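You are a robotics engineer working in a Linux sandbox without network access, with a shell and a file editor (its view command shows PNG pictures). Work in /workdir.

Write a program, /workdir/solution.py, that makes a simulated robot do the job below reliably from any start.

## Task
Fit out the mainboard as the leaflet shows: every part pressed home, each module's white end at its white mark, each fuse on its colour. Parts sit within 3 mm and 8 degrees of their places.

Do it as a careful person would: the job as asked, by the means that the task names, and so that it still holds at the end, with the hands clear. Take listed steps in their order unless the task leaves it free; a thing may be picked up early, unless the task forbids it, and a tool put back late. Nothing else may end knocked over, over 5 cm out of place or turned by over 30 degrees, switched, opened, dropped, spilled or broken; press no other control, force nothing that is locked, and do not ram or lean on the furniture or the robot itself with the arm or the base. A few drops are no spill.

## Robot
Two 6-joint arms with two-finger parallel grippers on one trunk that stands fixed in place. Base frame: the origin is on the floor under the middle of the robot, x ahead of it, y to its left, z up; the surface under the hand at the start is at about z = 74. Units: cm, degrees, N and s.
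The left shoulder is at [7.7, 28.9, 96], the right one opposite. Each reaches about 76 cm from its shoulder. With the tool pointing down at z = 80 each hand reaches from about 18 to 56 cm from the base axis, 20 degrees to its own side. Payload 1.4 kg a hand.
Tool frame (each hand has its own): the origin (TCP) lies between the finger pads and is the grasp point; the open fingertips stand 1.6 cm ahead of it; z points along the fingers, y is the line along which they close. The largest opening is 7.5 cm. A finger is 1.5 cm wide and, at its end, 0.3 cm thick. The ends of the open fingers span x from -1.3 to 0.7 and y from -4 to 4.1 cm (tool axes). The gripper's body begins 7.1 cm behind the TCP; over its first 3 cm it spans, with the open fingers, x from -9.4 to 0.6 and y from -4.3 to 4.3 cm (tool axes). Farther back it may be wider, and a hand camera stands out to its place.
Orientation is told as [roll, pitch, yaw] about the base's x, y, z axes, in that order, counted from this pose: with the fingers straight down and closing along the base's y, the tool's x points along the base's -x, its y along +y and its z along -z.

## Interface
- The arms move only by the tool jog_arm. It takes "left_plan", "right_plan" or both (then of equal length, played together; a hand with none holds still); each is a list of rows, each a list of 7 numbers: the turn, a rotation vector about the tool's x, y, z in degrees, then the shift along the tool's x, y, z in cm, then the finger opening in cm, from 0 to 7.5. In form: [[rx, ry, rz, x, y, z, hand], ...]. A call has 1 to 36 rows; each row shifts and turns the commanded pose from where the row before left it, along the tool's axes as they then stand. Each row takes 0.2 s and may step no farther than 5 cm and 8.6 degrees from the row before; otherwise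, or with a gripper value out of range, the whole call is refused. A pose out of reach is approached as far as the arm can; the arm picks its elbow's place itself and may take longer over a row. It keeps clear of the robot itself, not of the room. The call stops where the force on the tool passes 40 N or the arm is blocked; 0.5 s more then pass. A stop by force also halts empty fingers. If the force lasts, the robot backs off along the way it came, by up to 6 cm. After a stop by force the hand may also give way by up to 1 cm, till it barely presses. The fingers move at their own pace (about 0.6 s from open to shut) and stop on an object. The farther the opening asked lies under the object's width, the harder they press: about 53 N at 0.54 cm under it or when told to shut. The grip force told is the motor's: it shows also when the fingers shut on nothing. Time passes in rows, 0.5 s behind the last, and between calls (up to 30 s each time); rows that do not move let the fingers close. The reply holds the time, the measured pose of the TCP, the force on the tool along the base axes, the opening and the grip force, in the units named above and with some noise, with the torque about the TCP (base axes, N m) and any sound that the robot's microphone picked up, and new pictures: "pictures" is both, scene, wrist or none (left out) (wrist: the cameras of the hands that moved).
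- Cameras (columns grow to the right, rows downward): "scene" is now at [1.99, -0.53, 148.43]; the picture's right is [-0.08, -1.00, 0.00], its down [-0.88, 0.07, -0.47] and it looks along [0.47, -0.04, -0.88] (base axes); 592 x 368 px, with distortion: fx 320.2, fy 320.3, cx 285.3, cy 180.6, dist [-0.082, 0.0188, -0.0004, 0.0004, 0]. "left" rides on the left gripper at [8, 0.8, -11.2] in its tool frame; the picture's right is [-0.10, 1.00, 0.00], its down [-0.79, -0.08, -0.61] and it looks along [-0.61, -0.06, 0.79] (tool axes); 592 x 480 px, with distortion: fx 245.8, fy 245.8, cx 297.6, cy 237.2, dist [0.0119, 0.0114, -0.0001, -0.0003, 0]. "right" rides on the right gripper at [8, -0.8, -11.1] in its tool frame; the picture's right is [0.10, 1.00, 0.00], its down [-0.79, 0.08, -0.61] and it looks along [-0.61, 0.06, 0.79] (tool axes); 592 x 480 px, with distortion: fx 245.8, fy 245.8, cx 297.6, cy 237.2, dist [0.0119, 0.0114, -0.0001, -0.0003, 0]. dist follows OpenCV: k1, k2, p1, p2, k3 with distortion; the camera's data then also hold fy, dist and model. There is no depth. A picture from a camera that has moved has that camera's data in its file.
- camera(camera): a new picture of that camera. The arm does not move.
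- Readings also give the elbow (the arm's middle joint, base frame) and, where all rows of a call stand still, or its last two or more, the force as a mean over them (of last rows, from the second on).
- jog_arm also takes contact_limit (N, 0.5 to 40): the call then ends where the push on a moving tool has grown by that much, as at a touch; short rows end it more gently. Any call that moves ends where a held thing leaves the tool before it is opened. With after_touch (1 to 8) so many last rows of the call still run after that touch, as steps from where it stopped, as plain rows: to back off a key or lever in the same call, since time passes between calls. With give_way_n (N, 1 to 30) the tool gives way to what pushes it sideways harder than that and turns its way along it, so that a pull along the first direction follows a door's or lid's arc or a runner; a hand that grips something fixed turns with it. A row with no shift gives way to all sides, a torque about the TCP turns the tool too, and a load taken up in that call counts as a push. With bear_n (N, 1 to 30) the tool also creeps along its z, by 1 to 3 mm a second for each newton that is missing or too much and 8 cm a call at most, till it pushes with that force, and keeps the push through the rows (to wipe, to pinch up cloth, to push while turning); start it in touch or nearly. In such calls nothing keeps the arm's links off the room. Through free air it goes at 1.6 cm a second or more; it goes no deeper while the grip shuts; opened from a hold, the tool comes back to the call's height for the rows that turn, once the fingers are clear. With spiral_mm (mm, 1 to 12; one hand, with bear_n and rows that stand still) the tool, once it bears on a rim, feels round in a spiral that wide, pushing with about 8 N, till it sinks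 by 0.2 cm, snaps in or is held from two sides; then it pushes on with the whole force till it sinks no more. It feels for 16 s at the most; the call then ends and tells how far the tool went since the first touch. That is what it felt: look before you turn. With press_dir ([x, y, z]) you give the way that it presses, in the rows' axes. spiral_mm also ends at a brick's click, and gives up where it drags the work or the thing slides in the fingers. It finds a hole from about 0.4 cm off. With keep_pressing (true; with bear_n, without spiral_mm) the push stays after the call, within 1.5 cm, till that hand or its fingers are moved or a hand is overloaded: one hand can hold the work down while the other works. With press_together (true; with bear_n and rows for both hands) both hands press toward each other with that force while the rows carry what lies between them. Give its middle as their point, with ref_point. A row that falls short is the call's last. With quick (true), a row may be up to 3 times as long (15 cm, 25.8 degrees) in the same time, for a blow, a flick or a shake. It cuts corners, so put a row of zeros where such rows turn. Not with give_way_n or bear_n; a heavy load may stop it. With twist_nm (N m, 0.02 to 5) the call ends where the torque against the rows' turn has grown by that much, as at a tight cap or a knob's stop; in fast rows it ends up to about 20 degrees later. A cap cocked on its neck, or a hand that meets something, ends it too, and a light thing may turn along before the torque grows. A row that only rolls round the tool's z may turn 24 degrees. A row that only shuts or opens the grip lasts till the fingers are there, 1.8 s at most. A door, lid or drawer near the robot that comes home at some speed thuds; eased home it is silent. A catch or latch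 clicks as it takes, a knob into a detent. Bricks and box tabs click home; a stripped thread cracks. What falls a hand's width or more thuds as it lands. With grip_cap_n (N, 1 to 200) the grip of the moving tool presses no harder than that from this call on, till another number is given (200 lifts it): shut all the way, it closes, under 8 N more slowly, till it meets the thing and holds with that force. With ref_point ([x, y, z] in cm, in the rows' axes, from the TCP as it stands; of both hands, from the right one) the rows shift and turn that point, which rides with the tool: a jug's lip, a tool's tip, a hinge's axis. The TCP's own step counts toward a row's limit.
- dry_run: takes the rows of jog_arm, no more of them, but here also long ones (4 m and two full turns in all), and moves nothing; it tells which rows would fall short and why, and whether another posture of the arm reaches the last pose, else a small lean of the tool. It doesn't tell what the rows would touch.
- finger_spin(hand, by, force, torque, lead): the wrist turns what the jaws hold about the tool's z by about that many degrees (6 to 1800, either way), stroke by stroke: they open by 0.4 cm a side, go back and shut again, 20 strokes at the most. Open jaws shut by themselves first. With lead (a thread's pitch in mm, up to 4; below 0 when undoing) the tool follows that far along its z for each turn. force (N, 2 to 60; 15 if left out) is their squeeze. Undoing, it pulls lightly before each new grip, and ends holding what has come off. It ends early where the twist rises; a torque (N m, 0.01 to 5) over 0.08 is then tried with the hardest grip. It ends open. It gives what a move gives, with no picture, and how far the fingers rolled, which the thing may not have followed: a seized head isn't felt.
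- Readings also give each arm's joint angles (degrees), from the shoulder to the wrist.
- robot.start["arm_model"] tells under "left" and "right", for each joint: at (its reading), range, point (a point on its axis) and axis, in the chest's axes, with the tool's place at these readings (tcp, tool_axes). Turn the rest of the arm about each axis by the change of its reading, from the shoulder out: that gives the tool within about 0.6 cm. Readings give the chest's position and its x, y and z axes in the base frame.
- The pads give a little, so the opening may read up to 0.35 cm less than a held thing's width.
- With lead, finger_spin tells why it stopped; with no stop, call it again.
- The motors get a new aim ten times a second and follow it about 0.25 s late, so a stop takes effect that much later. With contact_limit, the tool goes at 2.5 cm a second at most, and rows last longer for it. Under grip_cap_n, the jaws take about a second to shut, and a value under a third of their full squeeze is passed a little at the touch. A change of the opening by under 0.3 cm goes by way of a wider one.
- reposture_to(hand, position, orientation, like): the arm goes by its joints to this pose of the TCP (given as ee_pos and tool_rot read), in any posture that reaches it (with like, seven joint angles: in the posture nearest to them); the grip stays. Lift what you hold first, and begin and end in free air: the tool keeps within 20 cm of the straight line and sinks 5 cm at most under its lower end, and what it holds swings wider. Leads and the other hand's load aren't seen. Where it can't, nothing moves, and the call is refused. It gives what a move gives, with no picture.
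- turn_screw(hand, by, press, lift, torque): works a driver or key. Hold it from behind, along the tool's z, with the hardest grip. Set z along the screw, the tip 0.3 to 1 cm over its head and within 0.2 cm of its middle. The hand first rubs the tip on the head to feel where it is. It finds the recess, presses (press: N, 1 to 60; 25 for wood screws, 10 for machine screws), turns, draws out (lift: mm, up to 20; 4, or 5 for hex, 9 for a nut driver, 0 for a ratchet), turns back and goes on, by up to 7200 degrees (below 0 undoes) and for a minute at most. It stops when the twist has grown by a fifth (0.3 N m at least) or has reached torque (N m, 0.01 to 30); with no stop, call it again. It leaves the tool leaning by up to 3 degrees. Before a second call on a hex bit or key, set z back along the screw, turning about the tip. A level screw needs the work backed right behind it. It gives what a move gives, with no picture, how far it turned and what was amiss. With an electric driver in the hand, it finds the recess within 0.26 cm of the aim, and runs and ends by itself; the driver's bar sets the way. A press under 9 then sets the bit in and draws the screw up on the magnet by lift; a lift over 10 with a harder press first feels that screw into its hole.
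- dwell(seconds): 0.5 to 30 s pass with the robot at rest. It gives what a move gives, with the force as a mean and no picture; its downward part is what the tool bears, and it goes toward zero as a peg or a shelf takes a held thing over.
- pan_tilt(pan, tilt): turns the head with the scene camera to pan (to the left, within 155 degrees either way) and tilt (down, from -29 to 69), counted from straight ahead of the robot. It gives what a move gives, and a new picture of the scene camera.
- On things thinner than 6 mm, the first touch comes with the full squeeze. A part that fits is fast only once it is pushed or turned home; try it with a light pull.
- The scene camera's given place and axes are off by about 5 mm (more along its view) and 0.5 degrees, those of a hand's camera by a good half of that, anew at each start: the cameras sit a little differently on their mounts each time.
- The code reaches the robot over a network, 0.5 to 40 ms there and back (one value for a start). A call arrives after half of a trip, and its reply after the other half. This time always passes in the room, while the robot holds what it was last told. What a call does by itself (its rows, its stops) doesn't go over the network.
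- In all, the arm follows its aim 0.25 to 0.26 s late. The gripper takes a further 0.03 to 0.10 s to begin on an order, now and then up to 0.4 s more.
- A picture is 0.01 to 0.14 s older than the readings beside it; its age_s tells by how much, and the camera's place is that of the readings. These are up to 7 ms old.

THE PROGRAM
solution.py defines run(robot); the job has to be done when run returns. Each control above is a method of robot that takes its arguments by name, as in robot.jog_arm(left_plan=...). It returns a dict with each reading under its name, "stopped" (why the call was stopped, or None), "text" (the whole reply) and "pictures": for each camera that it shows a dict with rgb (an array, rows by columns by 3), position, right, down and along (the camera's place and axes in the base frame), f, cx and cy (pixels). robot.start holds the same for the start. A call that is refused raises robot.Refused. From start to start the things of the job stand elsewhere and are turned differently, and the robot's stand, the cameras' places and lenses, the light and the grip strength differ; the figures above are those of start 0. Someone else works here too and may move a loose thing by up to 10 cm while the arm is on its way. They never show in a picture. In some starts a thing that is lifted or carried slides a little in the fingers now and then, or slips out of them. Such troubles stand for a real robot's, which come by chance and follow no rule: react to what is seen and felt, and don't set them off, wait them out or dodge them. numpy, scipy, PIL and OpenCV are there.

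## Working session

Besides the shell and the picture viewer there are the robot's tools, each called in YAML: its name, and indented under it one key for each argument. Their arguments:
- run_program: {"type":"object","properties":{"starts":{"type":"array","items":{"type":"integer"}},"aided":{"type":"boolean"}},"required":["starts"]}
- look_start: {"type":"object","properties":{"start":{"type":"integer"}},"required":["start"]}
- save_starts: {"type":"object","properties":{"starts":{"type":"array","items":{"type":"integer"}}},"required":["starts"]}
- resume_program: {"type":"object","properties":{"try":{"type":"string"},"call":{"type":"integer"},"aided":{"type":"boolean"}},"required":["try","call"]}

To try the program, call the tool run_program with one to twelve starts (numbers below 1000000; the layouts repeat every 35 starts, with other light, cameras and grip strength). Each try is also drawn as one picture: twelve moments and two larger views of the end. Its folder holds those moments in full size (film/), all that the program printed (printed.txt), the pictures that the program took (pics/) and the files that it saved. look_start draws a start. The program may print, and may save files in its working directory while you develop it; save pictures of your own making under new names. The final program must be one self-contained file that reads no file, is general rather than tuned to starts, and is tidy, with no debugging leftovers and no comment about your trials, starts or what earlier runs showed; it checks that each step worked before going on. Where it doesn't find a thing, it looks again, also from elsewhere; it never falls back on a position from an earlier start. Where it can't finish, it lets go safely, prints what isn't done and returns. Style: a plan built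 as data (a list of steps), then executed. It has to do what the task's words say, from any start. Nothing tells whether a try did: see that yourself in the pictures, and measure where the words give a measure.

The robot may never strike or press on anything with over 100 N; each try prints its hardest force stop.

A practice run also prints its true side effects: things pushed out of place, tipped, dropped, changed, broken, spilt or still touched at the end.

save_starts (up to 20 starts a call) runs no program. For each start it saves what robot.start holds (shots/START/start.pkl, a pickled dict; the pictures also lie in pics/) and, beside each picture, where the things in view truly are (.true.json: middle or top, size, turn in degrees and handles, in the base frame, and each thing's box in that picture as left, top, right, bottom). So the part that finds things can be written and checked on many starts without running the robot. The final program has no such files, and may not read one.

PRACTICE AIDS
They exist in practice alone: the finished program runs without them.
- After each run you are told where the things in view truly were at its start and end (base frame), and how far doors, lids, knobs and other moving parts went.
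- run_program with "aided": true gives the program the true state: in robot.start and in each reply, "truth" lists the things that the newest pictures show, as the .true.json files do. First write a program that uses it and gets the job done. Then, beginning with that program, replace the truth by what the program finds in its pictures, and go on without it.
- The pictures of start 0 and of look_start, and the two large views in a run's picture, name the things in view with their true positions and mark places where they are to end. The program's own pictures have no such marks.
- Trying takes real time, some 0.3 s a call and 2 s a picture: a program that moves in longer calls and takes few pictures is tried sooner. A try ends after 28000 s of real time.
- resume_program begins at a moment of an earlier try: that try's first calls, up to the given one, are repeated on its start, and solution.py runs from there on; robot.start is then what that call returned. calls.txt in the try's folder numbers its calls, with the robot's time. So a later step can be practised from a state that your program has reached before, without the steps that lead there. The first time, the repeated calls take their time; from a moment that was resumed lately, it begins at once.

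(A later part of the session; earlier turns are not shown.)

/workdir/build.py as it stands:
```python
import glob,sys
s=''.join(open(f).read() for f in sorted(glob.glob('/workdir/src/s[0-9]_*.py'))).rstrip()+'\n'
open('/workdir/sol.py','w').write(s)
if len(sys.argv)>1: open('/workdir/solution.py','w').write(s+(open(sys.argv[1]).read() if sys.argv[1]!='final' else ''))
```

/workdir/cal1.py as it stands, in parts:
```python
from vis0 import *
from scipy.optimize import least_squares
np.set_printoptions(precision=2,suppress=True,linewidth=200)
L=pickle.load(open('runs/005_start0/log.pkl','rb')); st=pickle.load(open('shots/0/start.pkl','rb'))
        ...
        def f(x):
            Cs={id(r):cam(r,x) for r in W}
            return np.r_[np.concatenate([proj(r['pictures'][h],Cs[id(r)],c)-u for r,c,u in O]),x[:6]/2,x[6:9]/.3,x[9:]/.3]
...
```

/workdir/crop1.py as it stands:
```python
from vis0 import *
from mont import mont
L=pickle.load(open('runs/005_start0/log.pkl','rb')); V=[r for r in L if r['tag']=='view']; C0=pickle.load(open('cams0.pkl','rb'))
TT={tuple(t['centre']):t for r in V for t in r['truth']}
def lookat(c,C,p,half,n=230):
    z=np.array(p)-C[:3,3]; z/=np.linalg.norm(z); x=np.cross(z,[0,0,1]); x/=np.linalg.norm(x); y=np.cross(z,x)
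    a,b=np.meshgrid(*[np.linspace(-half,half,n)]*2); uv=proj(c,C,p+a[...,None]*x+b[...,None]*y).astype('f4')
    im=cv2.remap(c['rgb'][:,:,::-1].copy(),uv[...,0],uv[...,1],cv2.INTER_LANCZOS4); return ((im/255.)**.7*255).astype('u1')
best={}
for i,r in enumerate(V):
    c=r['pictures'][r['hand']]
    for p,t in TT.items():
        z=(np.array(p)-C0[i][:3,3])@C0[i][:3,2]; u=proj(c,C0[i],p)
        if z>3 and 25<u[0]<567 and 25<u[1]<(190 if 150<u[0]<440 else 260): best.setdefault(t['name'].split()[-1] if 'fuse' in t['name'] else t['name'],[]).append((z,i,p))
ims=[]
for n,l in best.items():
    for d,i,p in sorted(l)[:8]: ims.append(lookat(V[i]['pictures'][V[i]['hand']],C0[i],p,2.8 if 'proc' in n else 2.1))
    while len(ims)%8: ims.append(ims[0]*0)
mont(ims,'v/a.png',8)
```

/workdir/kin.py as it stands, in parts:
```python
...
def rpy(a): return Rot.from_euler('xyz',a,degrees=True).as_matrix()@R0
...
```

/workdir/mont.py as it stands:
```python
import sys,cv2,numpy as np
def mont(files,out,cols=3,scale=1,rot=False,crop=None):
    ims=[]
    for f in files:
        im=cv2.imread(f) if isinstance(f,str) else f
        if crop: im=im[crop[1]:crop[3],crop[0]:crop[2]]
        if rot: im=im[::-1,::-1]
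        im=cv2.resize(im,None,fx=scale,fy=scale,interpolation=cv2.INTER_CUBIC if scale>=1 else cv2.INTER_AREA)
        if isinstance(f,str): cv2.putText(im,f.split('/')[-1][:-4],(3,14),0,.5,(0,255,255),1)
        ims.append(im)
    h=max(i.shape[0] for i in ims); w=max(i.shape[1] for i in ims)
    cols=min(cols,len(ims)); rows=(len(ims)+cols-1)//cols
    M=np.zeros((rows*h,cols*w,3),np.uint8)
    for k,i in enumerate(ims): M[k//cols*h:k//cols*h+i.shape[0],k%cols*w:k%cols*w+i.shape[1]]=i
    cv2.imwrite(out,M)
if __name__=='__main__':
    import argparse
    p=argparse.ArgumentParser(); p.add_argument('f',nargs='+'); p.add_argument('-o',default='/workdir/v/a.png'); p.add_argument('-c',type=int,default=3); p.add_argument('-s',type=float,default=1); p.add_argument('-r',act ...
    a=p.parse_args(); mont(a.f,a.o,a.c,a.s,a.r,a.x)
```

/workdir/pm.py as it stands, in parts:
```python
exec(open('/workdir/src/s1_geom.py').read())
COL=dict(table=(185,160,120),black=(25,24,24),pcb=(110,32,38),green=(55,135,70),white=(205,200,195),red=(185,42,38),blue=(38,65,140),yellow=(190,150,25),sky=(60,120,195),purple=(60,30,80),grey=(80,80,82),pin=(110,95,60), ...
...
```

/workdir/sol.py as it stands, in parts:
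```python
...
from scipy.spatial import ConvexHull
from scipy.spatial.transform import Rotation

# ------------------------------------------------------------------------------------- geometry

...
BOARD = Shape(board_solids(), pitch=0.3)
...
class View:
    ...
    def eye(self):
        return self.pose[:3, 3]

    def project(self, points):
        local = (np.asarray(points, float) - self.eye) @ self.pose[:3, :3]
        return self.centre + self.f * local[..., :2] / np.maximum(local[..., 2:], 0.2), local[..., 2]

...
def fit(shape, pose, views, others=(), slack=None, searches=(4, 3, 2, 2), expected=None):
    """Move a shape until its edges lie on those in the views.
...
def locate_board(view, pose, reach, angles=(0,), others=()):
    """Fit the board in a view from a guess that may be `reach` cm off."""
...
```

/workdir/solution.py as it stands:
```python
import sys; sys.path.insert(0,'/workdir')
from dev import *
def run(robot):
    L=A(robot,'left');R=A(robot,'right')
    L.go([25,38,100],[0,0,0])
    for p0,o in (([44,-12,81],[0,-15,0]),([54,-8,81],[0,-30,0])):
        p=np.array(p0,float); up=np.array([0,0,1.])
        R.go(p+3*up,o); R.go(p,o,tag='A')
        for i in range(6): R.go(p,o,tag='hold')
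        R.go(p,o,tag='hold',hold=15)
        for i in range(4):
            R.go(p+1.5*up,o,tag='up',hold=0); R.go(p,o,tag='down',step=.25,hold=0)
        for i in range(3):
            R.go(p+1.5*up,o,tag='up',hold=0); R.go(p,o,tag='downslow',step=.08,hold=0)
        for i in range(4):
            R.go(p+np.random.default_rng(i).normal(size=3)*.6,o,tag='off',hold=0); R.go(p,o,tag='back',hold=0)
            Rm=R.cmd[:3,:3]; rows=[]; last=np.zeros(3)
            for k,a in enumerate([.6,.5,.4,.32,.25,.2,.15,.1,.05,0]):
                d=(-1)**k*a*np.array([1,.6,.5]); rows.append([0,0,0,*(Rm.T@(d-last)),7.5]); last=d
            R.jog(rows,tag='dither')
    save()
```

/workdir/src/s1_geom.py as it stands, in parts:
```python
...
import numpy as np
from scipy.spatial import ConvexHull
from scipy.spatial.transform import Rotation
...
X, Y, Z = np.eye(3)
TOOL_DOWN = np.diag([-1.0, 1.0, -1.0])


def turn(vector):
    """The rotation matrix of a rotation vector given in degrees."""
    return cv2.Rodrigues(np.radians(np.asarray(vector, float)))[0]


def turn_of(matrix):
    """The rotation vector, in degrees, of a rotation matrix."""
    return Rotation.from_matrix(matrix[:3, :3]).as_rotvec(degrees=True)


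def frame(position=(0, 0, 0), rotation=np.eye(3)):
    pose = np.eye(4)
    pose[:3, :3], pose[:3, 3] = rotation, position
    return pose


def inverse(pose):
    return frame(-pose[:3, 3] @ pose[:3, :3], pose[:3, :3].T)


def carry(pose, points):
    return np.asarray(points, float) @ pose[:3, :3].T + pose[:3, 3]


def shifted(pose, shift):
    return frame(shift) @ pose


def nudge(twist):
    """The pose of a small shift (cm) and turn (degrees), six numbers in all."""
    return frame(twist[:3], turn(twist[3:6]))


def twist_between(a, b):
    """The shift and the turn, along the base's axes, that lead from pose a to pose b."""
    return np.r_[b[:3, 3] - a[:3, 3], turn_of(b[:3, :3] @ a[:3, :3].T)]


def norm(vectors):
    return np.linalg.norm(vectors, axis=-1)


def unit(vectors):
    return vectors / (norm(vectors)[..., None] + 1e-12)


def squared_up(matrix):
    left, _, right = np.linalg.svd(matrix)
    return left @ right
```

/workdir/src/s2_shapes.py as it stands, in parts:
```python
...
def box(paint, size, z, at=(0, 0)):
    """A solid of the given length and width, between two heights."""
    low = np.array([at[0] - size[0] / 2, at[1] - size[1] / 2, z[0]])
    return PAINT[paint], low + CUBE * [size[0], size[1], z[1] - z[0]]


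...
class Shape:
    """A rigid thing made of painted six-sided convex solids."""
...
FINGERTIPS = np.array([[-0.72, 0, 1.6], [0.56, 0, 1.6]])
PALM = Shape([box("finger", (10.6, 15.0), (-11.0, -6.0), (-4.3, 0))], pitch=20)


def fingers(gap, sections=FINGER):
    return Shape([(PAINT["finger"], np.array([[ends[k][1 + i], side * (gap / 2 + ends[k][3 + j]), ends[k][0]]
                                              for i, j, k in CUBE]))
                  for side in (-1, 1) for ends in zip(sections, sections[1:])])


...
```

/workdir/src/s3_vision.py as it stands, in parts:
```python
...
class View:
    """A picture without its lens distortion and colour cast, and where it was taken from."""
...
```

```bash
cd /workdir && ls start0/pics runs runs/006_start0 | head -60; cat shots/0/pics/000_scene.true.json | head -c 1500; python3 -c "
import pickle
st=pickle.load(open('shots/0/start.pkl','rb'))
print(st.keys()); print(st['arm_model']); print(st['text'][:3000])"
```

```text
runs:
002_start4
004_start0
005_start0
006_start0
007_start3

runs/006_start0:
calls.txt
film
film.png
log.pkl
out.txt
pics
printed.txt
solution.py

start0/pics:
000_left.json
000_left.png
000_right.json
000_right.png
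000_scene.json
000_scene.png
{"time_s": 0.0, "things": [{"name": "processor module", "centre": [52.2, 13.4, 74.7], "size": [1.8, 4.4, 1.4], "yaw": -124.0, "tilt": 0, "foot_top_z": [74.0, 75.4]}, {"name": "screen module", "centre": [61.5, -5.0, 74.7], "size": [2.8, 2.8, 1.4], "yaw": -133.0, "tilt": 0, "foot_top_z": [74.0, 75.4], "box": [274, 112, 288, 123]}, {"name": "driver module", "centre": [30.0, 5.6, 75.1], "size": [1.5, 2.1, 2.3], "yaw": -116.0, "tilt": 0, "foot_top_z": [74.0, 76.3], "box": [242, 217, 251, 228]}, {"name": "driver module", "centre": [32.9, -0.3, 75.1], "size": [1.5, 2.1, 2.3], "yaw": 141.0, "tilt": 0, "foot_top_z": [74.0, 76.3], "box": [264, 205, 275, 215]}, {"name": "driver module", "centre": [54.1, 5.0, 75.1], "size": [1.5, 2.1, 2.3], "yaw": 29.0, "tilt": 0, "foot_top_z": [74.0, 76.3], "box": [242, 136, 251, 145]}, {"name": "driver module", "centre": [40.1, 15.0, 75.1], "size": [1.5, 2.1, 2.3], "yaw": 148.0, "tilt": 0, "foot_top_z": [74.0, 76.3], "box": [204, 183, 214, 193]}, {"name": "driver module", "centre": [59.5, 5.5, 75.1], "size": [1.5, 2.1, 2.3], "yaw": -15.0, "tilt": 0, "foot_top_z": [74.0, 76.3], "box": [240, 120, 249, 129]}, {"name": "blue relay", "centre": [48.8, -29.7, 75.1], "size": [1.9, 1.5, 2.2], "yaw": 111.0, "tilt": 0, "foot_top_z": [74.0, 76.1], "box": [369, 144, 375, 153]}, {"name": "blue relay", "centre": [42.5, -31.6, 75.1], "size": [1.9, 1.5, 2.2], "yaw": -102.0, "tilt": 0, "foot_top_z": [74.0, 76.1], "box": [382, 163, 391, 172]}, {"name": "red fuse", "centrdict_keys(['stopped', 'text', 'time', 'left_ee_pos', 'left_tool_rot', 'left_ft_force', 'left_moment', 'left_finger_gap', 'left_finger_force', 'left_joint angles', 'left_elbow', 'right_ee_pos', 'right_tool_rot', 'right_ft_force', 'right_moment', 'right_finger_gap', 'right_finger_force',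 'right_joint angles', 'right_elbow', 'chest position', 'chest axes', 'head pan, tilt', 'pictures', 'arm_model'])
{'left': {'at': [32.39, 17.94, 0.0, 87.79, 74.13, 89.71, 32.19], 'range': [[-148.0, 173.0], [-88.0, 118.0], [0.0, 0.0], [2.0, 175.0], [-88.0, 88.0], [2.0, 178.0], [-118.0, 118.0]], 'point': [[6.0, 30.0, -4.09], [7.69, 28.93, 0.0], [7.69, 28.93, 0.0], [14.55, 24.57, 25.12], [35.84, 11.07, 24.25], [39.19, 8.94, 16.86], [35.86, 11.04, 13.32]], 'axis': [[0.0, 0.0, -1.0], [0.5357, 0.8444, 0.0], [0.0, 0.0, 0.0], [0.5357, 0.8444, 0.0], [0.5357, 0.8444, 0.0], [0.8444, -0.5357, 0.0026], [0.0006, 0.0057, 1.0]], 'slides': [False, False, False, False, False, False, False], 'tcp': [31.45, 10.98, 0.23], 'tool_axes': [[-1.0, 0.0036, 0.0005], [0.0036, 1.0, -0.0057], [-0.0006, -0.0057, -1.0]]}, 'right': {'at': [19.52, 18.45, 0.0, 87.14, 73.5, 89.58, 19.57], 'range': [[-148.0, 173.0], [-88.0, 118.0], [0.0, 0.0], [2.0, 175.0], [-88.0, 88.0], [2.0, 178.0], [-118.0, 118.0]], 'point': [[6.0, -30.0, -4.09], [7.88, -29.33, 0.0], [7.88, -29.33, 0.0], [15.76, -26.54, 25.04], [39.52, -18.11, 24.24], [43.35, -16.75, 16.9], [39.67, -18.03, 13.31]], 'axis': [[0.0, 0.0, 1.0], [-0.3342, 0.9425, 0.0], [0.0, 0.0, 0.0], [-0.3342, 0.9425, 0.0], [-0.3342, 0.9425, 0.0], [-0.9424, -0.3342, -0.0159], [0.0126, 0.0122, -0.9998]], 'slides': [False, False, False, False, False, False, False], 'tcp': [35.44, -17.87, 0.16], 'tool_axes': [[-0.9999, 0.0008, -0.0126], [0.0006, 0.9999, 0.0122], [0.0126, 0.0122, -0.9998]]}}
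time: 0.0
left_ee_pos: [31.46, 10.99, 96.24]
left_tool_rot: [-0.3, 0.0, -0.2]
left_ft_force: [0.1, -0.5, -0.2]
left_moment: [0.02, 0.02, 0.03]
left_finger_gap: 7.5
left_finger_force: 0.0
left_joint angles: [32.4, 17.9, 0.0, 87.8, 74.1, 89.7, 32.2]
left_elbow: [14.41, 24.82, 120.9]
right_ee_pos: [35.44, -17.87, 96.16]
right_tool_rot: [0.7, -0.7, 0.0]
right_ft_force: [0.6, 0.6, 0.2]
right_moment: [0.0, -0.03, 0.01]
right_finger_gap: 7.49
right_finger_force: 0.1
right_joint angles: [19.5, 18.4, 0.0, 87.1, 73.5, 89.6, 19.6]
right_elbow: [15.73, -26.35, 120.84]
chest position: [-0.02, 0.0, 95.98]
chest axes: [[1.0, 0.0, 0.0], [0.0, 1.0, 0.0], [0.0, 0.0, 1.0]]
head pan, tilt: [-4.6, 61.9]
```

View /workdir/start0/pics/000_scene.png

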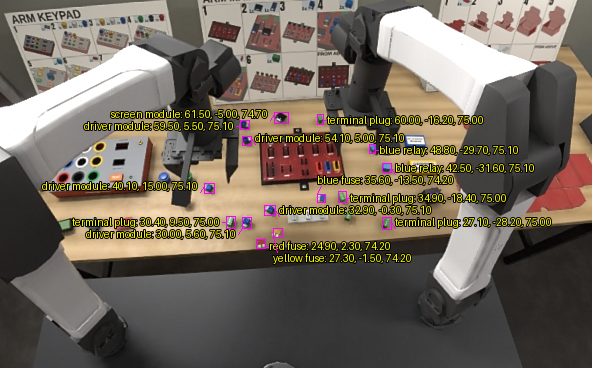

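View /workdir/start0/pics/000_right.png

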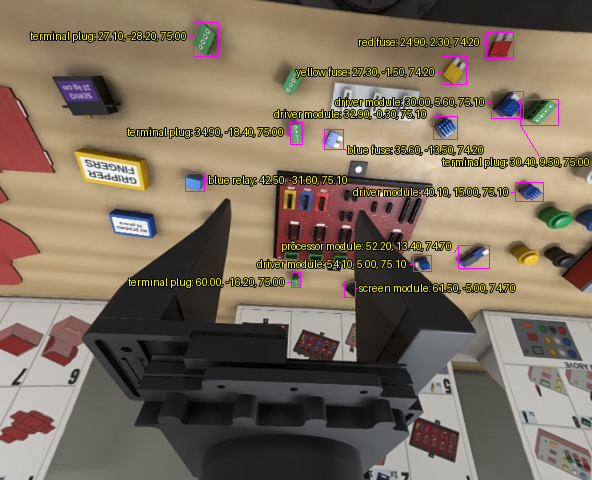

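```bash
cd /workdir && mkdir -p old && mv an1.py an2.py ba1.* cal1.py crop1.py grip1.py old/ 2>/dev/null; cat > src/s4_arm.py <<'EOF'
# ----------------------------------------------------------------------------------------- arms

JOINTS = [0, 1, 3, 4, 5, 6]
SQUARE = np.array([0, 0, 90, 90, 90, 0.0])  # the posture in which every joint lies along a base axis
WIDEST = 7.5


class Trouble(Exception):
    """Something did not go as planned."""


class Linkage:
    """An arm's geometry: a turret, three joints in one upright plane, and two more at the wrist."""

    def __init__(self, model, chest):
        self.at, self.limits = np.array(model["at"])[JOINTS], np.array(model["range"])[JOINTS]
        self.points = carry(chest, np.array(model["point"])[JOINTS])
        self.axes = unit(np.array(model["axis"])[JOINTS]) @ chest[:3, :3].T
        self.end = chest @ frame(model["tcp"], squared_up(np.array(model["tool_axes"]).T))
        (self.points, self.axes, self.end), self.at = self.chain(SQUARE), SQUARE
        self.wrist = np.r_[self.points[5, :2], self.points[4, 2]]

    def chain(self, angles):
        """Each joint's point and axis, and the tool's pose."""
        pose, points, axes = np.eye(4), [], []
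        for point, axis, change in zip(self.points, self.axes, angles - self.at):
            points.append(carry(pose, point))
            axes.append(pose[:3, :3] @ axis)
            pose = pose @ frame(point, turn(axis * change)) @ frame(-point)
        return np.array(points), np.array(axes), pose @ self.end

    def solve(self, poses):
        """The joint angles for one tool pose or a stack of them; the arm is stretched for one too far."""
        def flat(vector):
            return vector[0] + 1j * vector[2]

        rotation = poses[..., :3, :3] @ self.end[:3, :3].T
        out = poses[..., :3, 3] + rotation @ (self.wrist - self.end[:3, 3]) - self.points[0]
        heading = np.arctan2(out[..., 1], out[..., 0])
        cos, sin = np.cos(heading), np.sin(heading)
        pitch = np.arctan2(cos * rotation[..., 0, 2] + sin * rotation[..., 1, 2], rotation[..., 2, 2])
        side = cos[..., None] * rotation[..., 1, :] - sin[..., None] * rotation[..., 0, :]
        roll, spin = -np.arcsin(np.clip(side[..., 2], -1, 1)), np.arctan2(side[..., 0], side[..., 1])
        upper, fore = flat(self.points[2] - self.points[1]), flat(self.points[3] - self.points[2])
        span = (norm(out[..., :2]) + 1j * out[..., 2] + flat(self.points[0] - self.points[1])
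                + flat(self.points[3] - self.wrist) * np.exp(-1j * pitch))
        fold = (abs(span) ** 2 - abs(upper) ** 2 - abs(fore) ** 2) / (2 * abs(upper * fore))
        elbow = np.angle(fore / upper) + np.arccos(np.clip(fold, -1, 1))
        shoulder = np.angle((upper + fore * np.exp(-1j * elbow)) / span)
        signs = np.sign((self.axes * [Z, Y, Y, Y, X, Z]).sum(1))
        return SQUARE + signs * np.degrees(np.stack([heading, shoulder, elbow, pitch - shoulder - elbow, roll, spin], -1))


def camera_pose(picture):
    return frame(picture["position"], squared_up(np.array([picture["right"], picture["down"], picture["along"]]).T))


def between(a, b, shift, angle):
    """Evenly spaced poses from just after a up to b, at most `shift` cm and `angle` degrees apart."""
    twist = twist_between(a, b)
    count = int(max(norm(twist[:3]) / shift, norm(twist[3:]) / angle)) + 1
    return [frame(a[:3, 3] + twist[:3] * k / count, turn(twist[3:] * k / count) @ a[:3, :3]) for k in range(1, count + 1)]


class Arm:
    """One arm.  Poses given to it and told by it are true ones: its readings are corrected by `errors`."""

    # Six joint offsets, the wrist's sag per 10 cm of overhang, and a twist between flange and fingers.
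    USUAL_ERRORS = np.array([0, 0, 0, 0, 0, 0, 0.7, 0, 0, 0, 0, 0, 0])
    ERROR_SPREAD = np.array([3, 3, 3, 3, 3, 3, 0.3, 0.1, 0.1, 0.1, 0.3, 0.3, 0.3])

    def __init__(self, robot, side):
        self.robot, self.side, self.reply = robot, side, robot.start
        chest = frame(self.reply["chest position"], np.array(self.reply["chest axes"]).T)
        self.linkage = Linkage(self.reply["arm_model"][side], chest)
        self.errors, self.opening = self.USUAL_ERRORS, WIDEST
        self.mount = inverse(self.read) @ camera_pose(self.reply["pictures"][side])

    def reading(self, name):
        return np.array(self.reply[f"{self.side}_{name}"])

    @property
    def read(self):
        rotation = Rotation.from_euler("xyz", self.reading("tool_rot"), degrees=True).as_matrix()
        return frame(self.reading("ee_pos"), rotation @ TOOL_DOWN)

    @property
    def gap(self):
        return float(self.reading("finger_gap"))

    @property
    def tool(self):
        return self.corrected(self.read, self.errors)

    def corrected(self, read, errors):
        """The true pose of the tool for a pose as it is read."""
        angles = self.linkage.solve(read)
        points, axes, ideal = self.linkage.chain(angles)
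        overhang = np.cross(carry(ideal, (-3, 0, -9)) - points[3], -Z) @ axes[3] / 10
        true = self.linkage.chain(angles + errors[:6] + np.eye(6)[3] * errors[6] * overhang)[2]
        return true @ inverse(ideal) @ read @ nudge(errors[7:])

    def angles(self, poses):
        """The joint readings, near enough, at true poses."""
        return self.linkage.solve(poses) - self.errors[:6]

    def as_read(self, pose):
        """The reading at which the tool has a true pose."""
        read = self.linkage.chain(self.angles(pose))[2]
        for _ in range(2):
            read = pose @ inverse(self.corrected(read, self.errors)) @ read
        return read

    def ease(self, poses):
        """How many degrees the joints keep from their limits and the elbow from being stretched."""
        angles, limits = self.angles(poses), self.linkage.limits
        room = np.minimum(angles - limits[:, 0], limits[:, 1] - angles).min(-1)
        return np.minimum(room - 6, (angles[..., 2] - 28) / 2)

    def jog(self, rows, **options):
        for first in range(0, len(rows), 36):
            plan = [[*map(float, row), float(self.opening)] for row in rows[first:first + 36]]
            self.reply = self.robot.jog_arm(**{f"{self.side}_plan": plan}, pictures="none", **options)
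            if self.reply["stopped"]:
                break
        return self.reply["stopped"]

    def follow(self, poses, pace=3.0, **options):
        """Go through true poses in straight lines, `pace` cm a row; tell why the arm stopped short, if it did."""
        path = [self.read]
        for pose in poses:
            path += between(path[-1], self.as_read(pose), pace, 7.0)
        steps = [inverse(a) @ b for a, b in zip(path, path[1:])]
        return self.jog([[*turn_of(step), *step[:3, 3]] for step in steps], **options)

    def move(self, *poses, pace=3.0):
        stopped = self.follow(poses, pace)
        if stopped:
            raise Trouble(f"the {self.side} arm was stopped: {stopped}")

    def settle(self, pose, within=0.2, tries=4, pace=1.0):
        """Move to a pose, and make up for what the soft joints fall short of it."""
        for _ in range(tries):
            twist = twist_between(self.tool, pose)
            if norm(twist[:3]) < within and norm(twist[3:]) < 1 + 5 * within:
                break
            self.move(pose, pace=pace)

    def swing(self, pose, floor):
        """Go to a pose by turning the joints evenly, with all of the hand kept above a height."""
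        first, last = self.angles(self.tool), self.angles(pose)
        shares = np.linspace(0, 1, int(abs(last - first).max() / 5) + 2)[1:-1]
        path = [self.linkage.chain(first + share * (last - first) + self.errors[:6])[2] for share in shares]
        self.move(*[shifted(step, Z * max(0, floor - carry(step, HAND.points)[:, 2].min())) for step in path], pose, pace=4.5)

    def set_opening(self, opening, **options):
        self.opening = float(np.clip(opening, 0, WIDEST))
        self.jog([[0] * 6], **options)

    def picture(self):
        self.reply = self.robot.camera(camera=self.side)
        return self.reply["pictures"][self.side]

    def look(self):
        picture = self.picture()
        return View(picture, self.tool @ self.mount, [(fingers(self.gap), self.tool), (PALM, self.tool)])

    def find_fingers(self, pictures):
        """Correct the camera's place on the hand by where it sees the wide open fingers."""
        shape = fingers(WIDEST)
        near_tips = shape.edge_points[:, 2] > -4
        shape.edge_points, shape.edge_ways = shape.edge_points[near_tips], shape.edge_ways[near_tips]
        views = [View(picture, self.mount) for picture in pictures]
        found = fit(shape, np.eye(4), views, slack=[0.3, 0.3, 0.3, 0.15, 0.15, 0.15], searches=(7, 5, 3, 2, 2))
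        self.mount = inverse(found.pose) @ self.mount
        return found


def calibrate(arms, board, sightings):
    """Fit the arms' errors to sightings (arm, reading, the board's pose from the camera); give the board's pose."""
    count = len(Arm.USUAL_ERRORS)

    def board_pose(values):
        return frame(values[:3], turn(Z * values[3]))

    def misfit(values):
        errors = dict(zip(arms, values[4:].reshape(-1, count)))
        terms = [(values[:4] - guess[:4]) / [2, 2, 0.3, 3]]
        terms += [(errors[arm] - Arm.USUAL_ERRORS) / Arm.ERROR_SPREAD for arm in arms]
        for arm, read, seen in sightings:
            tool = arm.corrected(read, errors[arm])
            terms.append(twist_between(tool, board_pose(values) @ inverse(arm.mount @ seen)) / ([0.1] * 3 + [0.25] * 3))
        return np.concatenate(terms)

    guess = np.r_[board[:2, 3], TABLE, turn_of(board)[2], np.concatenate([arm.errors for arm in arms])]
    values = least_squares(misfit, guess, loss="soft_l1", diff_step=None, ftol=1e-5).x
    for arm, errors in zip(arms, values[4:].reshape(-1, count)):
        arm.errors = errors
    return board_pose(values)


EOF
python3 - <<'EOF'
import re
p='/workdir/src/s1_geom.py'; s=open(p).read()
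s=s.replace("from scipy.spatial import ConvexHull","from scipy.optimize import least_squares\nfrom scipy.spatial import ConvexHull").replace("TOOL_DOWN = np.diag([-1.0, 1.0, -1.0])\n","TOOL_DOWN = np.diag([-1.0, 1.0, -1.0])\nTABLE = 74.0\n")
open(p,'w').write(s)
p='/workdir/src/s2_shapes.py'; s=open(p).read()
s=s.replace('''pitch=20)
''','''pitch=20)
HAND = Shape([box("finger", (10.6, 15.0), (-11.0, -6.5), (-4.3, 0)), box("finger", (7.0, 7.0), (-19.0, -11.0), (-4.4, 0)),
              box("finger", (2.8, 3.0), (-13.5, -10.3), (8.6, 0)), box("finger", (7.0, 2.0), (-12.8, -11.2), (4.0, 0)),
              box("finger", (1.3, 2.0), (0, 1.6))], pitch=0.8)
''',1)
open(p,'w').write(s)
EOF
python3 build.py && cat > t2.py <<'EOF'
from tools import *
class R: start=pickle.load(open('shots/3/start.pkl','rb'))
for h in('left','right'):
    a=Arm(R,h); print(a.linkage.points,a.linkage.axes,a.linkage.end,a.linkage.wrist,sep='\n')
    rng=np.random.default_rng(0)
    for i in range(4):
        q=np.array([20,30,80,40,90,0])+rng.uniform(-40,40,6); print(a.linkage.solve(a.linkage.chain(q)[2])-q)
    print(a.linkage.solve(a.read),a.reading('joint angles'))
    a.errors=a.errors+rng.normal(size=13)*a.ERROR_SPREAD
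    P=frame([45,0,78],rpy([0,-20,10])); print(twist_between(a.corrected(a.as_read(P),a.errors),P))
print(set(tuple(pickle.load(open(f'shots/{s}/start.pkl','rb'))['chest position']) for s in range(36)))
# finger fit on the start pictures
for s in range(0,8):
    R.start=pickle.load(open(f'shots/{s}/start.pkl','rb'))
    for h in('left','right'):
        a=Arm(R,h); f=a.find_fingers([R.start['pictures'][h]]); print(s,h,f.pose[:3,3],turn_of(f.pose),round(f.share,2),f.count)
EOF
python3 t2.py
```

```text
[[  5.99  29.98  91.92]
 [  7.99  29.98  96.01]
 [  7.99  29.98 122.41]
 [ 32.5   29.98 128.4 ]
 [ 36.44  29.98 121.01]
 [ 32.49  29.98 117.48]]
[[ 0.  0. -1.]
 [ 0.  1.  0.]
 [ 0.  1. -0.]
 [ 0.  1. -0.]
 [ 1.  0. -0.]
 [ 0.  0.  1.]]
[[ -1.     0.    -0.    28.1 ]
 [  0.     1.    -0.    29.98]
 [  0.    -0.    -1.   104.38]
 [  0.     0.     0.     1.  ]]
[ 32.49  29.98 121.01]
[-0.    0.   -0.01  0.01 -0.    0.  ]
[-0.   -0.    0.   -0.01 -0.   -0.  ]
[-0.  0. -0.  0. -0. -0.]
[-0.  0. -0.  0. -0.  0.]
[13.97 10.84 97.07 73.52 90.37 14.07] [14.  10.8  0.  97.1 73.5 90.4 14.1]
[-0. -0.  0. -0.  0.  0.]
[[  5.99 -30.02  91.92]
 [  7.98 -30.02  96.01]
 [  7.99 -30.02 122.41]
 [ 32.49 -30.02 128.41]
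 [ 36.44 -30.02 121.01]
 [ 32.48 -30.02 117.48]]
[[ 0.  0.  1.]
 [ 0.  1.  0.]
 [ 0.  1.  0.]
 [ 0.  1.  0.]
 [-1.  0.  0.]
 [-0. -0. -1.]]
[[ -1.     0.    -0.    28.09]
 [  0.     1.    -0.   -30.01]
 [  0.    -0.    -1.   104.38]
 [  0.     0.     0.     1.  ]]
[ 32.48 -30.02 121.01]
[-0. -0.  0. -0.  0. -0.]
[-0.  0. -0.  0. -0. -0.]
[-0. -0.  0.  0. -0. -0.]
[-0. -0.  0. -0. -0. -0.]
[30.36 14.75 91.92 73.12 89.65 30.55] [30.3 14.7  0.  92.  73.1 89.6 30.5]
[-0. -0. -0. -0.  0.  0.]
{(0.0, -0.0, 96.01), (-0.01, -0.01, 96.01), (0.01, -0.02, 95.99), (-0.01, -0.0, 96.02), (0.01, 0.0, 96.02), (0.0, -0.02, 96.01), (-0.01, 0.02, 96.0), (0.02, 0.01, 96.0), (0.0, -0.0, 95.99), (0.02, -0.01, 96.0), (0.0, 0.01, 96.01), (0.0, 0.01, 96.0), (-0.01, 0.0, 96.01), (0.01, -0.01, 95.99), (0.01, 0.03, 96.0), (0.01, 0.0, 96.0), (0.0, -0.01, 96.0), (-0.01, -0.02, 96.01), (-0.02, 0.0, 95.98), (-0.0, 0.01, 95.99), (-0.01, -0.01, 95.98), (0.01, 0.01, 96.0), (-0.01, 0.01, 96.0), (-0.0, -0.01, 95.99)}
0 left [-0.29 -0.15 -0.01] [ 0.08 -0.03  0.03] 0.86 189
0 right [ 0.31 -0.26 -0.22] [0.14 0.05 0.02] 0.92 203
1 left [ 0.13 -0.11 -0.47] [ 0.06 -0.04  0.01] 0.9 198
1 right [ 0.54  0.09 -0.04] [-0.11 -0.09  0.09] 0.85 188
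2 left [-0.05 -0.24 -0.16] [-0.02 -0.01  0.11] 0.89 196
2 right [ 0.07 -0.04  0.3 ] [ 0.26  0.01 -0.15] 0.82 181
3 left [ 0.43 -0.15 -0.17] [ 0.04 -0.07  0.01] 0.77 170
3 right [ 0.36 -0.22 -0.09] [ 0.   -0.04  0.02] 0.88 194
4 left [ 0.3  -0.12 -0.28] [-0.06 -0.07  0.04] 0.8 176
4 right [-0.06 -0.14  0.05] [ 0.28 -0.13 -0.15] 0.8 177
5 left [-0.19 -0.13 -0.11] [ 0.08 -0.06 -0.04] 0.91 201
5 right [-0.1  -0.09  0.13] [0.1  0.04 0.01] 0.89 196
6 left [-0.32 -0.05 -0.03] [-0.05 -0.12  0.09] 0.92 203
6 right [ 0.13 -0.16 -0.02] [ 0.05 -0.11 -0.  ] 0.87 192
7 left [-0.01 -0.05  0.32] [-0.33  0.07  0.2 ] 0.88 194
7 right [ 0.39 -0.08 -0.12] [-0.17 -0.09  0.14] 0.9 197
```

```bash
cd /workdir && cat > build.py <<'EOF'
import glob,sys,re
s=''.join(open(f).read() for f in sorted(glob.glob('/workdir/src/s[0-9]_*.py'))).rstrip()+'\n'
open('/workdir/sol.py','w').write(s)
if len(sys.argv)>1:
    if sys.argv[1]=='final': s=''.join(l for l in s.splitlines(True) if not l.rstrip().endswith('#D'))
    elif sys.argv[1]!='dev': s+=open(sys.argv[1]).read()
    open('/workdir/solution.py','w').write(s)
EOF
cat > dbg.py <<'EOF'
import numpy as np,pickle,cv2,os,time,sys
np.set_printoptions(precision=2,suppress=True,linewidth=220)
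OUT=None; N=[0]; T0=time.time(); LAST={}; SN=[0]; ON=[False]
def P(*a):
    global OUT
    if not ON[0]: return
    if OUT is None: OUT=open('out.txt','a')
    print(f'[{N[0]}]',*[f'{x:.2f}' if isinstance(x,(float,np.floating)) else x for x in a],file=OUT,flush=True)
class Rec:
    def __init__(s,r):
        s.r=r; s.start=r.start; s.Refused=r.Refused; s.f=open('log.txt','a'); LAST.update(r.start); ON[0]=True; N[0]=0; SN[0]=0
        global OUT; OUT=None
        os.makedirs('snap',exist_ok=True)
    def __getattr__(s,name):
        def call(**k):
            t=time.time(); r=getattr(s.r,name)(**k); N[0]+=1; LAST.update(r)
            h='left' if 'left_plan' in k or k.get('camera')=='left' else 'right'
            extra=[l for l in r['text'].split('\n') if l.split(':')[0] not in r and 'allow a turn' not in l]
            pl=k.get(h+'_plan'); o={a:b for a,b in k.items() if 'plan' not in a and a!='pictures'}
            if name=='jog_arm': print(N[0],h[0],len(pl),np.sum(pl,0)[:6],'g%.2f'%pl[-1][6],o,'->',r[h+'_ee_pos'],r[h+'_tool_rot'],'F',r[h+'_ft_force'],'g',r[h+'_finger_gap'],r[h+'_finger_force'],r['stopped'],'t',r['time'],'%.1fs'%(time.time()-t),extra,file=s.f,flush=True)
            else: print(N[0],name,o,'t',r.get('time'),'%.1fs'%(time.time()-t),file=s.f,flush=True)
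            if name=='jog_arm' and (o or r['stopped'] or extra): P('   call',o,r['stopped'],extra,'F',r[h+'_ft_force'])
            return r
        return call
def snap(G,v,things,txt='',half=None,n=300):
    if not ON[0]: return
    shape,pose=things[0]; c,z=v.project(G['carry'](pose,shape.middle)); h=half or max(shape.radius*1.6,3.0)*v.f/z; S=n/2/h
    M=np.array([[S,0,n/2-S*c[0]],[0,S,n/2-S*c[1]]]); im=cv2.warpAffine(v.rgb,M,(n,n),flags=cv2.INTER_CUBIC); im=((np.clip(im,0,255)/255)**.7*255).astype('u1')[:,:,::-1].copy()
    for i,(shape,pose) in enumerate(things):
        e=G['find_edges'](v,shape,pose,things[:i]+things[i+1:],2)
        for u,o,w in zip(v.project(G['carry'](pose,shape.edge_points[e.index]))[0],e.offset,e.weight):
            p=M@[*u,1]; cv2.circle(im,(int(p[0]*8),int(p[1]*8)),5,(0,255,0) if w>0 and abs(o)<.7 else (255,0,255),-1,cv2.LINE_AA,3)
    if v.own_hand: im=im[::-1,::-1].copy()
    txt=f'{N[0]} {txt}'; cv2.putText(im,txt,(2,13),0,.42,(0,0,0),3); cv2.putText(im,txt,(2,13),0,.42,(255,255,255),1)
    SN[0]+=1; cv2.imwrite(f'snap/{N[0]:04d}_{SN[0]:03d}.png',im)
def dump(name,obj):
    if ON[0]: pickle.dump(obj,open(f'snap/{N[0]:04d}_{name}.pkl','wb'))
def true_near(p):
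    T=LAST.get('truth') or []
    if not T: return None
    t=min(T,key=lambda t:np.linalg.norm(np.array(t['centre'])-p)); return t['name'],t['centre'],t['yaw'],t['tilt']
EOF
python3 - <<'EOF'
p='/workdir/src/s1_geom.py'; s=open(p).read()
s=s.replace("from scipy.spatial.transform import Rotation\n","from scipy.spatial.transform import Rotation\nimport sys; sys.path.insert(0, '/workdir'); from dbg import P, Rec, snap, dump, true_near, LAST; G = globals()  #D\n")
open(p,'w').write(s)
EOF
cat > e1.py <<'EOF'

import pickle
def held_at(yaw, tilt, roll=0):
    return turn(Z*yaw) @ turn(Y*tilt) @ turn(X*roll) @ TOOL_DOWN
def park(arm):
    arm.swing(frame([24, 38*(1 if arm.side=='left' else -1), 100], TOOL_DOWN), TABLE+10)
def board_views(arm, board, count=5):
    poses=[]
    for yaw,tilt,roll,d in itertools.product(range(-75,76,25),(20,5,-10,-25),(-20,0,20),(25,32)):
        R=held_at(yaw,tilt,roll); cam=frame((0,0,0),R)@arm.mount
        ray=cam[:3,:3]@unit(np.array([0,-.3,1]))
        p=frame(board[:3,3]-ray*d-cam[:3,3],R)
        if ray[2]<-.7 and carry(p,HAND.points)[:,2].min()>TABLE+9: poses.append(p)
    poses=np.array(poses); poses=poses[arm.ease(poses)>6]; q=arm.angles(poses)*[2,2,2,1,1,.4]
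    chosen=[norm(q-q.mean(0)).argmin()]
    while len(chosen)<count: chosen.append(norm(q[:,None]-q[chosen]).min(1).argmax())
    P('views',len(poses),arm.angles(poses[chosen]))
    return poses[chosen]
def setup(robot):
    arms=[Arm(robot,'left'),Arm(robot,'right')]
    for a in arms:
        a.find_fingers([robot.start['pictures'][a.side]]); park(a)
    r=robot.pan_tilt(pan=0,tilt=58); c=r['pictures']['scene']; T=r['truth']
    f=locate_board(View(c,camera_pose(c)),frame([50,0,TABLE]),14); board=frame([*f.pose[:2,3],TABLE],turn(Z*turn_of(f.pose)[2])); P('board',board[:3,3],f.share)
    S=[]
    for a in arms:
        pics=[]
        for p in board_views(a,board):
            a.swing(p,TABLE+9); pics.append(a.picture()); v=View(pics[-1],a.tool@a.mount,[(fingers(a.gap),a.tool),(PALM,a.tool)])
            f=locate_board(v,board,4); P(a.side,'share',f.share,f.count,twist_between(board,f.pose)); snap(G,v,[(BOARD,f.pose)],half=150)
            if f.share>.6 and f.count>150:
                S.append((a,a.read,inverse(v.pose)@f.pose)); board=calibrate(arms,board,S)
        f=a.find_fingers(pics); P('fingers',f.pose[:3,3],f.share); board=calibrate(arms,board,S); P(a.errors,board[:3,3],turn_of(board))
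        park(a)
    for a,read,seen in S: P(twist_between(a.corrected(read,a.errors),board@inverse(a.mount@seen)))
    pickle.dump(([(a.errors,a.mount) for a in arms],board,T),open('state.pkl','wb'))
    return arms,board,T
def run(robot):
    robot=Rec(robot); setup(robot)
EOF
python3 build.py e1.py
```

```text
(no output)
```

run_program:
  starts: [0]
  aided: true

```text
start 0: the program crashed; ended at 10 s after 5 calls; force stops 0; side effects: none; picture: runs/008_start0/film.png
truly, at the start (base frame, cm): processor module middle [52.2, 13.4, 74.7], turned -124.0 degrees; screen module middle [61.5, -5.0, 74.7], turned -133.0 degrees; driver module middle [30.0, 5.6, 75.1], turned -116.0 degrees; driver module middle [32.9, -0.3, 75.1], turned 141.0 degrees; driver module middle [54.1, 5.0, 75.1], turned 29.0 degrees; driver module middle [40.1, 15.0, 75.1], turned 148.0 degrees; driver module middle [59.5, 5.5, 75.1], turned -15.0 degrees; blue relay middle [48.8, -29.7, 75.1], turned 111.0 degrees; blue relay middle [42.5, -31.6, 75.1], turned -102.0 degrees; red fuse middle [24.9, 2.3, 74.2], turned 3.0 degrees; blue fuse middle [35.6, -13.5, 74.2], turned -106.0 degrees; yellow fuse middle [27.3, -1.5, 74.2], turned -25.0 degrees; terminal plug middle [30.4, 9.5, 75.0], turned -19.0 degrees; terminal plug middle [27.1, -28.2, 75.0], turned -34.0 degrees; terminal plug middle [34.9, -18.4, 75.0], turned 13.0 degrees; terminal plug middle [60.0, -16.2, 75.0], turned 12.0 degrees
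truly, at the end (base frame, cm): processor module middle [52.2, 13.4, 74.7], turned -124.0 degrees; screen module middle [61.5, -5.0, 74.7], turned -133.0 degrees; driver module middle [30.0, 5.6, 75.1], turned -116.0 degrees; driver module middle [32.9, -0.3, 75.1], turned 141.0 degrees; driver module middle [54.1, 5.0, 75.1], turned 29.0 degrees; driver module middle [40.1, 15.0, 75.1], turned 148.0 degrees; driver module middle [59.5, 5.5, 75.1], turned -15.0 degrees; blue relay middle [48.8, -29.7, 75.1], turned 111.0 degrees; blue relay middle [42.5, -31.6, 75.1], turned -102.0 degrees; red fuse middle [24.9, 2.3, 74.2], turned 3.0 degrees; blue fuse middle [35.6, -13.5, 74.2], turned -106.0 degrees; yellow fuse middle [27.3, -1.5, 74.2], turned -25.0 degrees; terminal plug middle [30.4, 9.5, 75.0], turned -19.0 degrees; terminal plug middle [27.1, -28.2, 75.0], turned -34.0 degrees; terminal plug middle [34.9, -18.4, 75.0], turned 13.0 degrees; terminal plug middle [60.0, -16.2, 75.0], turned 12.0 degrees
Traceback (most recent call last):
  File "solution.py", line 782, in run
    robot=Rec(robot); setup(robot)
                      ~~~~~^^^^^^^
  File "solution.py", line 772, in setup
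    a.swing(p,TABLE+9); pics.append(a.picture()); v=View(pics[-1],a.tool@a.mount,[(fingers(a.gap),a.tool),(PALM,a.tool)])
                                                                  ^^^^^^
  File "solution.py", line 637, in tool
    return self.corrected(self.read, self.errors)
                          ^^^^^^^^^
  File "solution.py", line 628, in read
    rotation = Rotation.from_euler("xyz", self.reading("tool_rot"), degrees=True).as_matrix()
                                          ~~~~~~~~~~~~^^^^^^^^^^^^
  File "solution.py", line 624, in reading
    return np.array(self.reply[f"{self.side}_{name}"])
                    ~~~~~~~~~~^^^^^^^^^^^^^^^^^^^^^^^
KeyError: 'left_tool_rot'
```

```bash
cd /workdir && python3 - <<'EOF'
p='/workdir/src/s4_arm.py'; s=open(p).read()
s=s.replace('''        self.reply = self.robot.camera(camera=self.side)
        return self.reply["pictures"][self.side]
''','''        return self.robot.camera(camera=self.side)["pictures"][self.side]
''')
s=s.replace('''        picture = self.picture()
        return View(picture, self.tool @ self.mount, [(fingers(self.gap), self.tool), (PALM, self.tool)])
''','''        return self.view(self.picture())

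    def view(self, picture):
        tool = self.tool
        return View(picture, tool @ self.mount, [(fingers(self.gap), tool), (PALM, tool)])
''')
open(p,'w').write(s)
p='e1.py'; s=open(p).read()
s=s.replace("v=View(pics[-1],a.tool@a.mount,[(fingers(a.gap),a.tool),(PALM,a.tool)])","v=a.view(pics[-1]); P('cam in read',(inverse(a.read)@camera_pose(pics[-1]))[:3,3],pics[-1]['age_s'])")
open(p,'w').write(s)
EOF
python3 build.py e1.py
```

```text
(no output)
```

run_program:
  starts: [0]
  aided: true

```text
start 0: the program ran to its end; ended at 64 s after 25 calls; force stops 0; side effects: none; picture: runs/009_start0/film.png
truly, at the start (base frame, cm): processor module middle [52.2, 13.4, 74.7], turned -124.0 degrees; screen module middle [61.5, -5.0, 74.7], turned -133.0 degrees; driver module middle [30.0, 5.6, 75.1], turned -116.0 degrees; driver module middle [32.9, -0.3, 75.1], turned 141.0 degrees; driver module middle [54.1, 5.0, 75.1], turned 29.0 degrees; driver module middle [40.1, 15.0, 75.1], turned 148.0 degrees; driver module middle [59.5, 5.5, 75.1], turned -15.0 degrees; blue relay middle [48.8, -29.7, 75.1], turned 111.0 degrees; blue relay middle [42.5, -31.6, 75.1], turned -102.0 degrees; red fuse middle [24.9, 2.3, 74.2], turned 3.0 degrees; blue fuse middle [35.6, -13.5, 74.2], turned -106.0 degrees; yellow fuse middle [27.3, -1.5, 74.2], turned -25.0 degrees; terminal plug middle [30.4, 9.5, 75.0], turned -19.0 degrees; terminal plug middle [27.1, -28.2, 75.0], turned -34.0 degrees; terminal plug middle [34.9, -18.4, 75.0], turned 13.0 degrees; terminal plug middle [60.0, -16.2, 75.0], turned 12.0 degrees
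truly, at the end (base frame, cm): processor module middle [52.2, 13.4, 74.7], turned -124.0 degrees; screen module middle [61.5, -5.0, 74.7], turned -133.0 degrees; driver module middle [30.0, 5.6, 75.1], turned -116.0 degrees; driver module middle [32.9, -0.3, 75.1], turned 141.0 degrees; driver module middle [54.1, 5.0, 75.1], turned 29.0 degrees; driver module middle [40.1, 15.0, 75.1], turned 148.0 degrees; driver module middle [59.5, 5.5, 75.1], turned -15.0 degrees; blue relay middle [48.8, -29.7, 75.1], turned 111.0 degrees; blue relay middle [42.5, -31.6, 75.1], turned -102.0 degrees; red fuse middle [24.9, 2.3, 74.2], turned 3.0 degrees; blue fuse middle [35.6, -13.5, 74.2], turned -106.0 degrees; yellow fuse middle [27.3, -1.5, 74.2], turned -25.0 degrees; terminal plug middle [30.4, 9.5, 75.0], turned -19.0 degrees; terminal plug middle [27.1, -28.2, 75.0], turned -34.0 degrees; terminal plug middle [34.9, -18.4, 75.0], turned 13.0 degrees; terminal plug middle [60.0, -16.2, 75.0], turned 12.0 degrees
```

```bash
cd /workdir && d=$(ls -d runs/* | tail -1); cat $d/out.txt; cut -c1-220 $d/log.txt; python3 mont.py $d/snap/*.png -c 5 -s 0.9
```

```text
[3] board [48.24 -8.3  74.  ] 0.91
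[3] views 15 [[ 38.79  44.61  74.15  38.98  89.73  62.08]
 [ 30.3   54.88  42.02  71.27  71.01   5.52]
 [ 50.96  56.54  52.1   54.05 104.24 -24.44]
 [ 31.95  46.21  57.75  61.55  75.21  59.73]
 [ 26.97  40.08  73.47  50.01  67.02  83.9 ]]
[5] cam in read [  7.93   0.8  -11.14] 0.03
[5] left share 0.87 849 [-0.71 -1.19 -0.15 -2.62  4.33  0.89]
[7] cam in read [  7.93   0.86 -11.11] 0.05
[7] left share 0.91 943 [-0.03  0.07 -0.07 -0.17 -0.37 -0.2 ]
[9] cam in read [  7.99   0.83 -11.12] 0.02
[9] left share 0.90 835 [-0.   -0.09  0.41  0.24 -0.15  0.  ]
[11] cam in read [  7.92   0.78 -11.15] 0.01
[11] left share 0.89 942 [ 0.01  0.01  0.01 -0.16  0.01  0.07]
[13] cam in read [  7.96   0.75 -11.12] 0.03
[13] left share 0.91 890 [-0.06  0.04 -0.13  0.03 -0.05  0.13]
[13] fingers [0.   0.01 0.02] 0.86
[13] [ 0.25 -0.64  1.08 -1.79  4.39 -1.05  0.68  0.07 -0.05  0.01  0.02 -0.16  0.04] [49.3  -8.26 73.96] [0.   0.   1.38]
[14] views 41 [[ 26.05  33.3   73.97  62.73  90.18   1.05]
 [ 11.28  15.12 110.73  34.21  69.94  93.41]
 [ 13.19  60.66  44.62  74.82  69.41  14.06]
 [ 32.72  16.96 102.95  39.33  98.24 -42.02]
 [ 32.01  27.19 102.46  33.56 104.83 103.04]]
[16] cam in read [  8.06  -0.83 -11.05] 0.05
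[16] right share 0.91 1050 [-0.03  0.08  0.76  1.44 -3.98 -1.43]
[18] cam in read [  7.92  -0.84 -11.09] 0.04
[18] right share 0.88 928 [-0.15 -0.12  0.07  0.66  0.26 -0.19]
[20] cam in read [  8.04  -0.86 -11.09] 0.03
[20] right share 0.87 971 [-0.12  0.25 -0.09  0.05  0.03  0.48]
[22] cam in read [  8.14  -0.73 -11.05] 0.02
[22] right share 0.88 993 [ 0.06 -0.03  0.29 -0.31 -0.2  -0.02]
[24] cam in read [  7.96  -0.87 -11.09] 0.04
[24] right share 0.92 764 [-0.03 -0.12  0.04 -0.41  0.24 -0.46]
[24] fingers [-0.    0.01  0.01] 0.89
[24] [-1.97  0.42  0.12  3.68 -0.4  -0.21  0.57  0.13 -0.01  0.01 -0.1  -0.11  0.  ] [ 47.07 -10.64  74.03] [ 0.    0.   -1.73]
[25] [-0.05  0.05  0.01  0.01 -0.25 -0.08]
[25] [-0.   -0.04  0.06  0.07 -0.01  0.11]
[25] [ 0.04  0.01 -0.29  0.03  0.12  0.11]
[25] [-0.03 -0.03 -0.03  0.08 -0.06 -0.01]
[25] [ 0.03 -0.01  0.08 -0.03 -0.02 -0.07]
[25] [-0.02  0.03  0.04 -0.07  0.1  -0.11]
[25] [ 0.02  0.1   0.03 -0.42 -0.12  0.22]
[25] [ 0.   -0.22  0.04 -0.22 -0.06 -0.32]
[25] [ 0.02  0.01 -0.18  0.12  0.14 -0.06]
[25] [-0.02 -0.01 -0.03  0.13 -0.06  0.33]
1 l 11 [-0.27  0.09 -0.2   7.55 26.98 -3.84] g7.50 {} -> [24.02, 38.31, 99.99] [0.7, 0.1, 0.1] F [1.2, -2.2, -1.8] g 7.5 0.1 None t 2.8 1.0s []
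2 r 8 [  0.67   0.79   0.    11.44 -20.09  -4.04] g7.50 {} -> [23.97, -38.1, 100.03] [-0.2, 0.0, 0.1] F [4.1, 0.2, 1.5] g 7.49 0.1 None t 5.0 0.8s []
3 pan_tilt {'pan': 0, 'tilt': 58} t 6.1 1.1s
4 l 17 [ 17.17 -12.96 -24.78  -7.2  -42.56  19.32] g7.50 {} -> [44.02, -6.27, 86.1] [-20.9, -9.8, 24.7] F [-6.0, 4.2, 0.1] g 7.5 0.1 None t 10.2 1.4s []
5 camera {'camera': 'left'} t None 0.8s
6 l 11 [ 9.74 18.79 43.36 -1.33  3.94 -6.78] g7.50 {} -> [44.64, -0.29, 91.05] [-24.2, -7.4, -22.4] F [-10.9, 4.1, -2.6] g 7.5 0.1 None t 13.7 1.1s []
7 camera {'camera': 'left'} t None 0.9s
8 l 14 [-28.44   0.74  51.38  -2.12  -4.53   7.67] g7.50 {} -> [42.76, -6.79, 84.84] [14.7, -11.6, -73.4] F [5.9, -7.9, 0.2] g 7.5 0.1 None t 17.9 1.4s []
9 camera {'camera': 'left'} t None 0.7s
10 l 17 [  20.92    8.73 -101.88   -0.29    0.15   -7.94] g7.50 {} -> [43.36, -3.69, 91.81] [-20.6, 8.8, 24.7] F [7.1, -4.6, 0.7] g 7.5 0.0 None t 22.5 1.6s []
11 camera {'camera': 'left'} t None 0.8s
12 l 5 [  6.3    6.49 -28.42  -1.83  -0.05  -1.11] g7.50 {} -> [44.72, -2.25, 92.19] [-18.8, 25.5, 50.7] F [3.4, -2.1, 1.4] g 7.5 0.2 None t 24.6 0.7s []
13 camera {'camera': 'left'} t None 0.6s
14 l 21 [-19.17 -11.72  55.37   0.63  34.2  -21.77] g7.50 {} -> [24.41, 36.8, 100.35] [-5.3, -0.5, 1.6] F [5.2, 2.5, 2.9] g 7.5 0.0 None t 30.5 2.0s []
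15 r 10 [ -2.36 -10.39 -24.65 -24.39  22.7    9.46] g7.50 {} -> [43.5, -11.68, 91.96] [0.3, -10.3, 24.9] F [-5.5, -2.1, -1.8] g 7.49 0.0 None t 33.0 1.2s []
16 camera {'camera': 'right'} t None 0.7s
17 r 19 [-20.42   0.59 102.42  -0.51   1.99  -0.64] g7.50 {} -> [43.46, -11.26, 92.74] [24.0, 18.8, -72.4] F [0.0, 0.1, 0.4] g 7.49 0.0 None t 39.0 2.0s []
18 camera {'camera': 'right'} t None 0.9s
19 r 16 [ 13.56  11.7  -74.17  -4.47   1.27   7.54] g7.50 {} -> [50.26, -11.36, 86.15] [20.9, 0.6, 1.0] F [-7.7, -1.3, -1.4] g 7.49 0.0 None t 43.5 1.7s []
20 camera {'camera': 'right'} t None 0.6s
21 r 17 [ 27.51 -12.22 -77.09   4.6    5.1   -6.8 ] g7.50 {} -> [42.53, -11.06, 91.69] [-22.6, -13.4, 76.9] F [6.6, 4.4, -0.1] g 7.49 0.0 None t 48.5 1.7s []
22 camera {'camera': 'right'} t None 1.0s
23 r 30 [  5.62  -0.4  144.7   -0.11   9.45   6.19] g7.50 {} -> [44.7, -4.0, 86.66] [25.3, -8.6, -73.7] F [-1.3, -0.8, -0.5] g 7.49 0.1 None t 56.0 2.6s []
24 camera {'camera': 'right'} t None 0.8s
25 r 25 [ 11.5   13.43 -75.17  -7.85 -30.4  -14.06] g7.50 {} -> [25.9, -38.02, 99.9] [-2.3, -3.5, 1.2] F [1.4, -0.3, -1.1] g 7.49 0.1 None t 63.5 2.7s []
```

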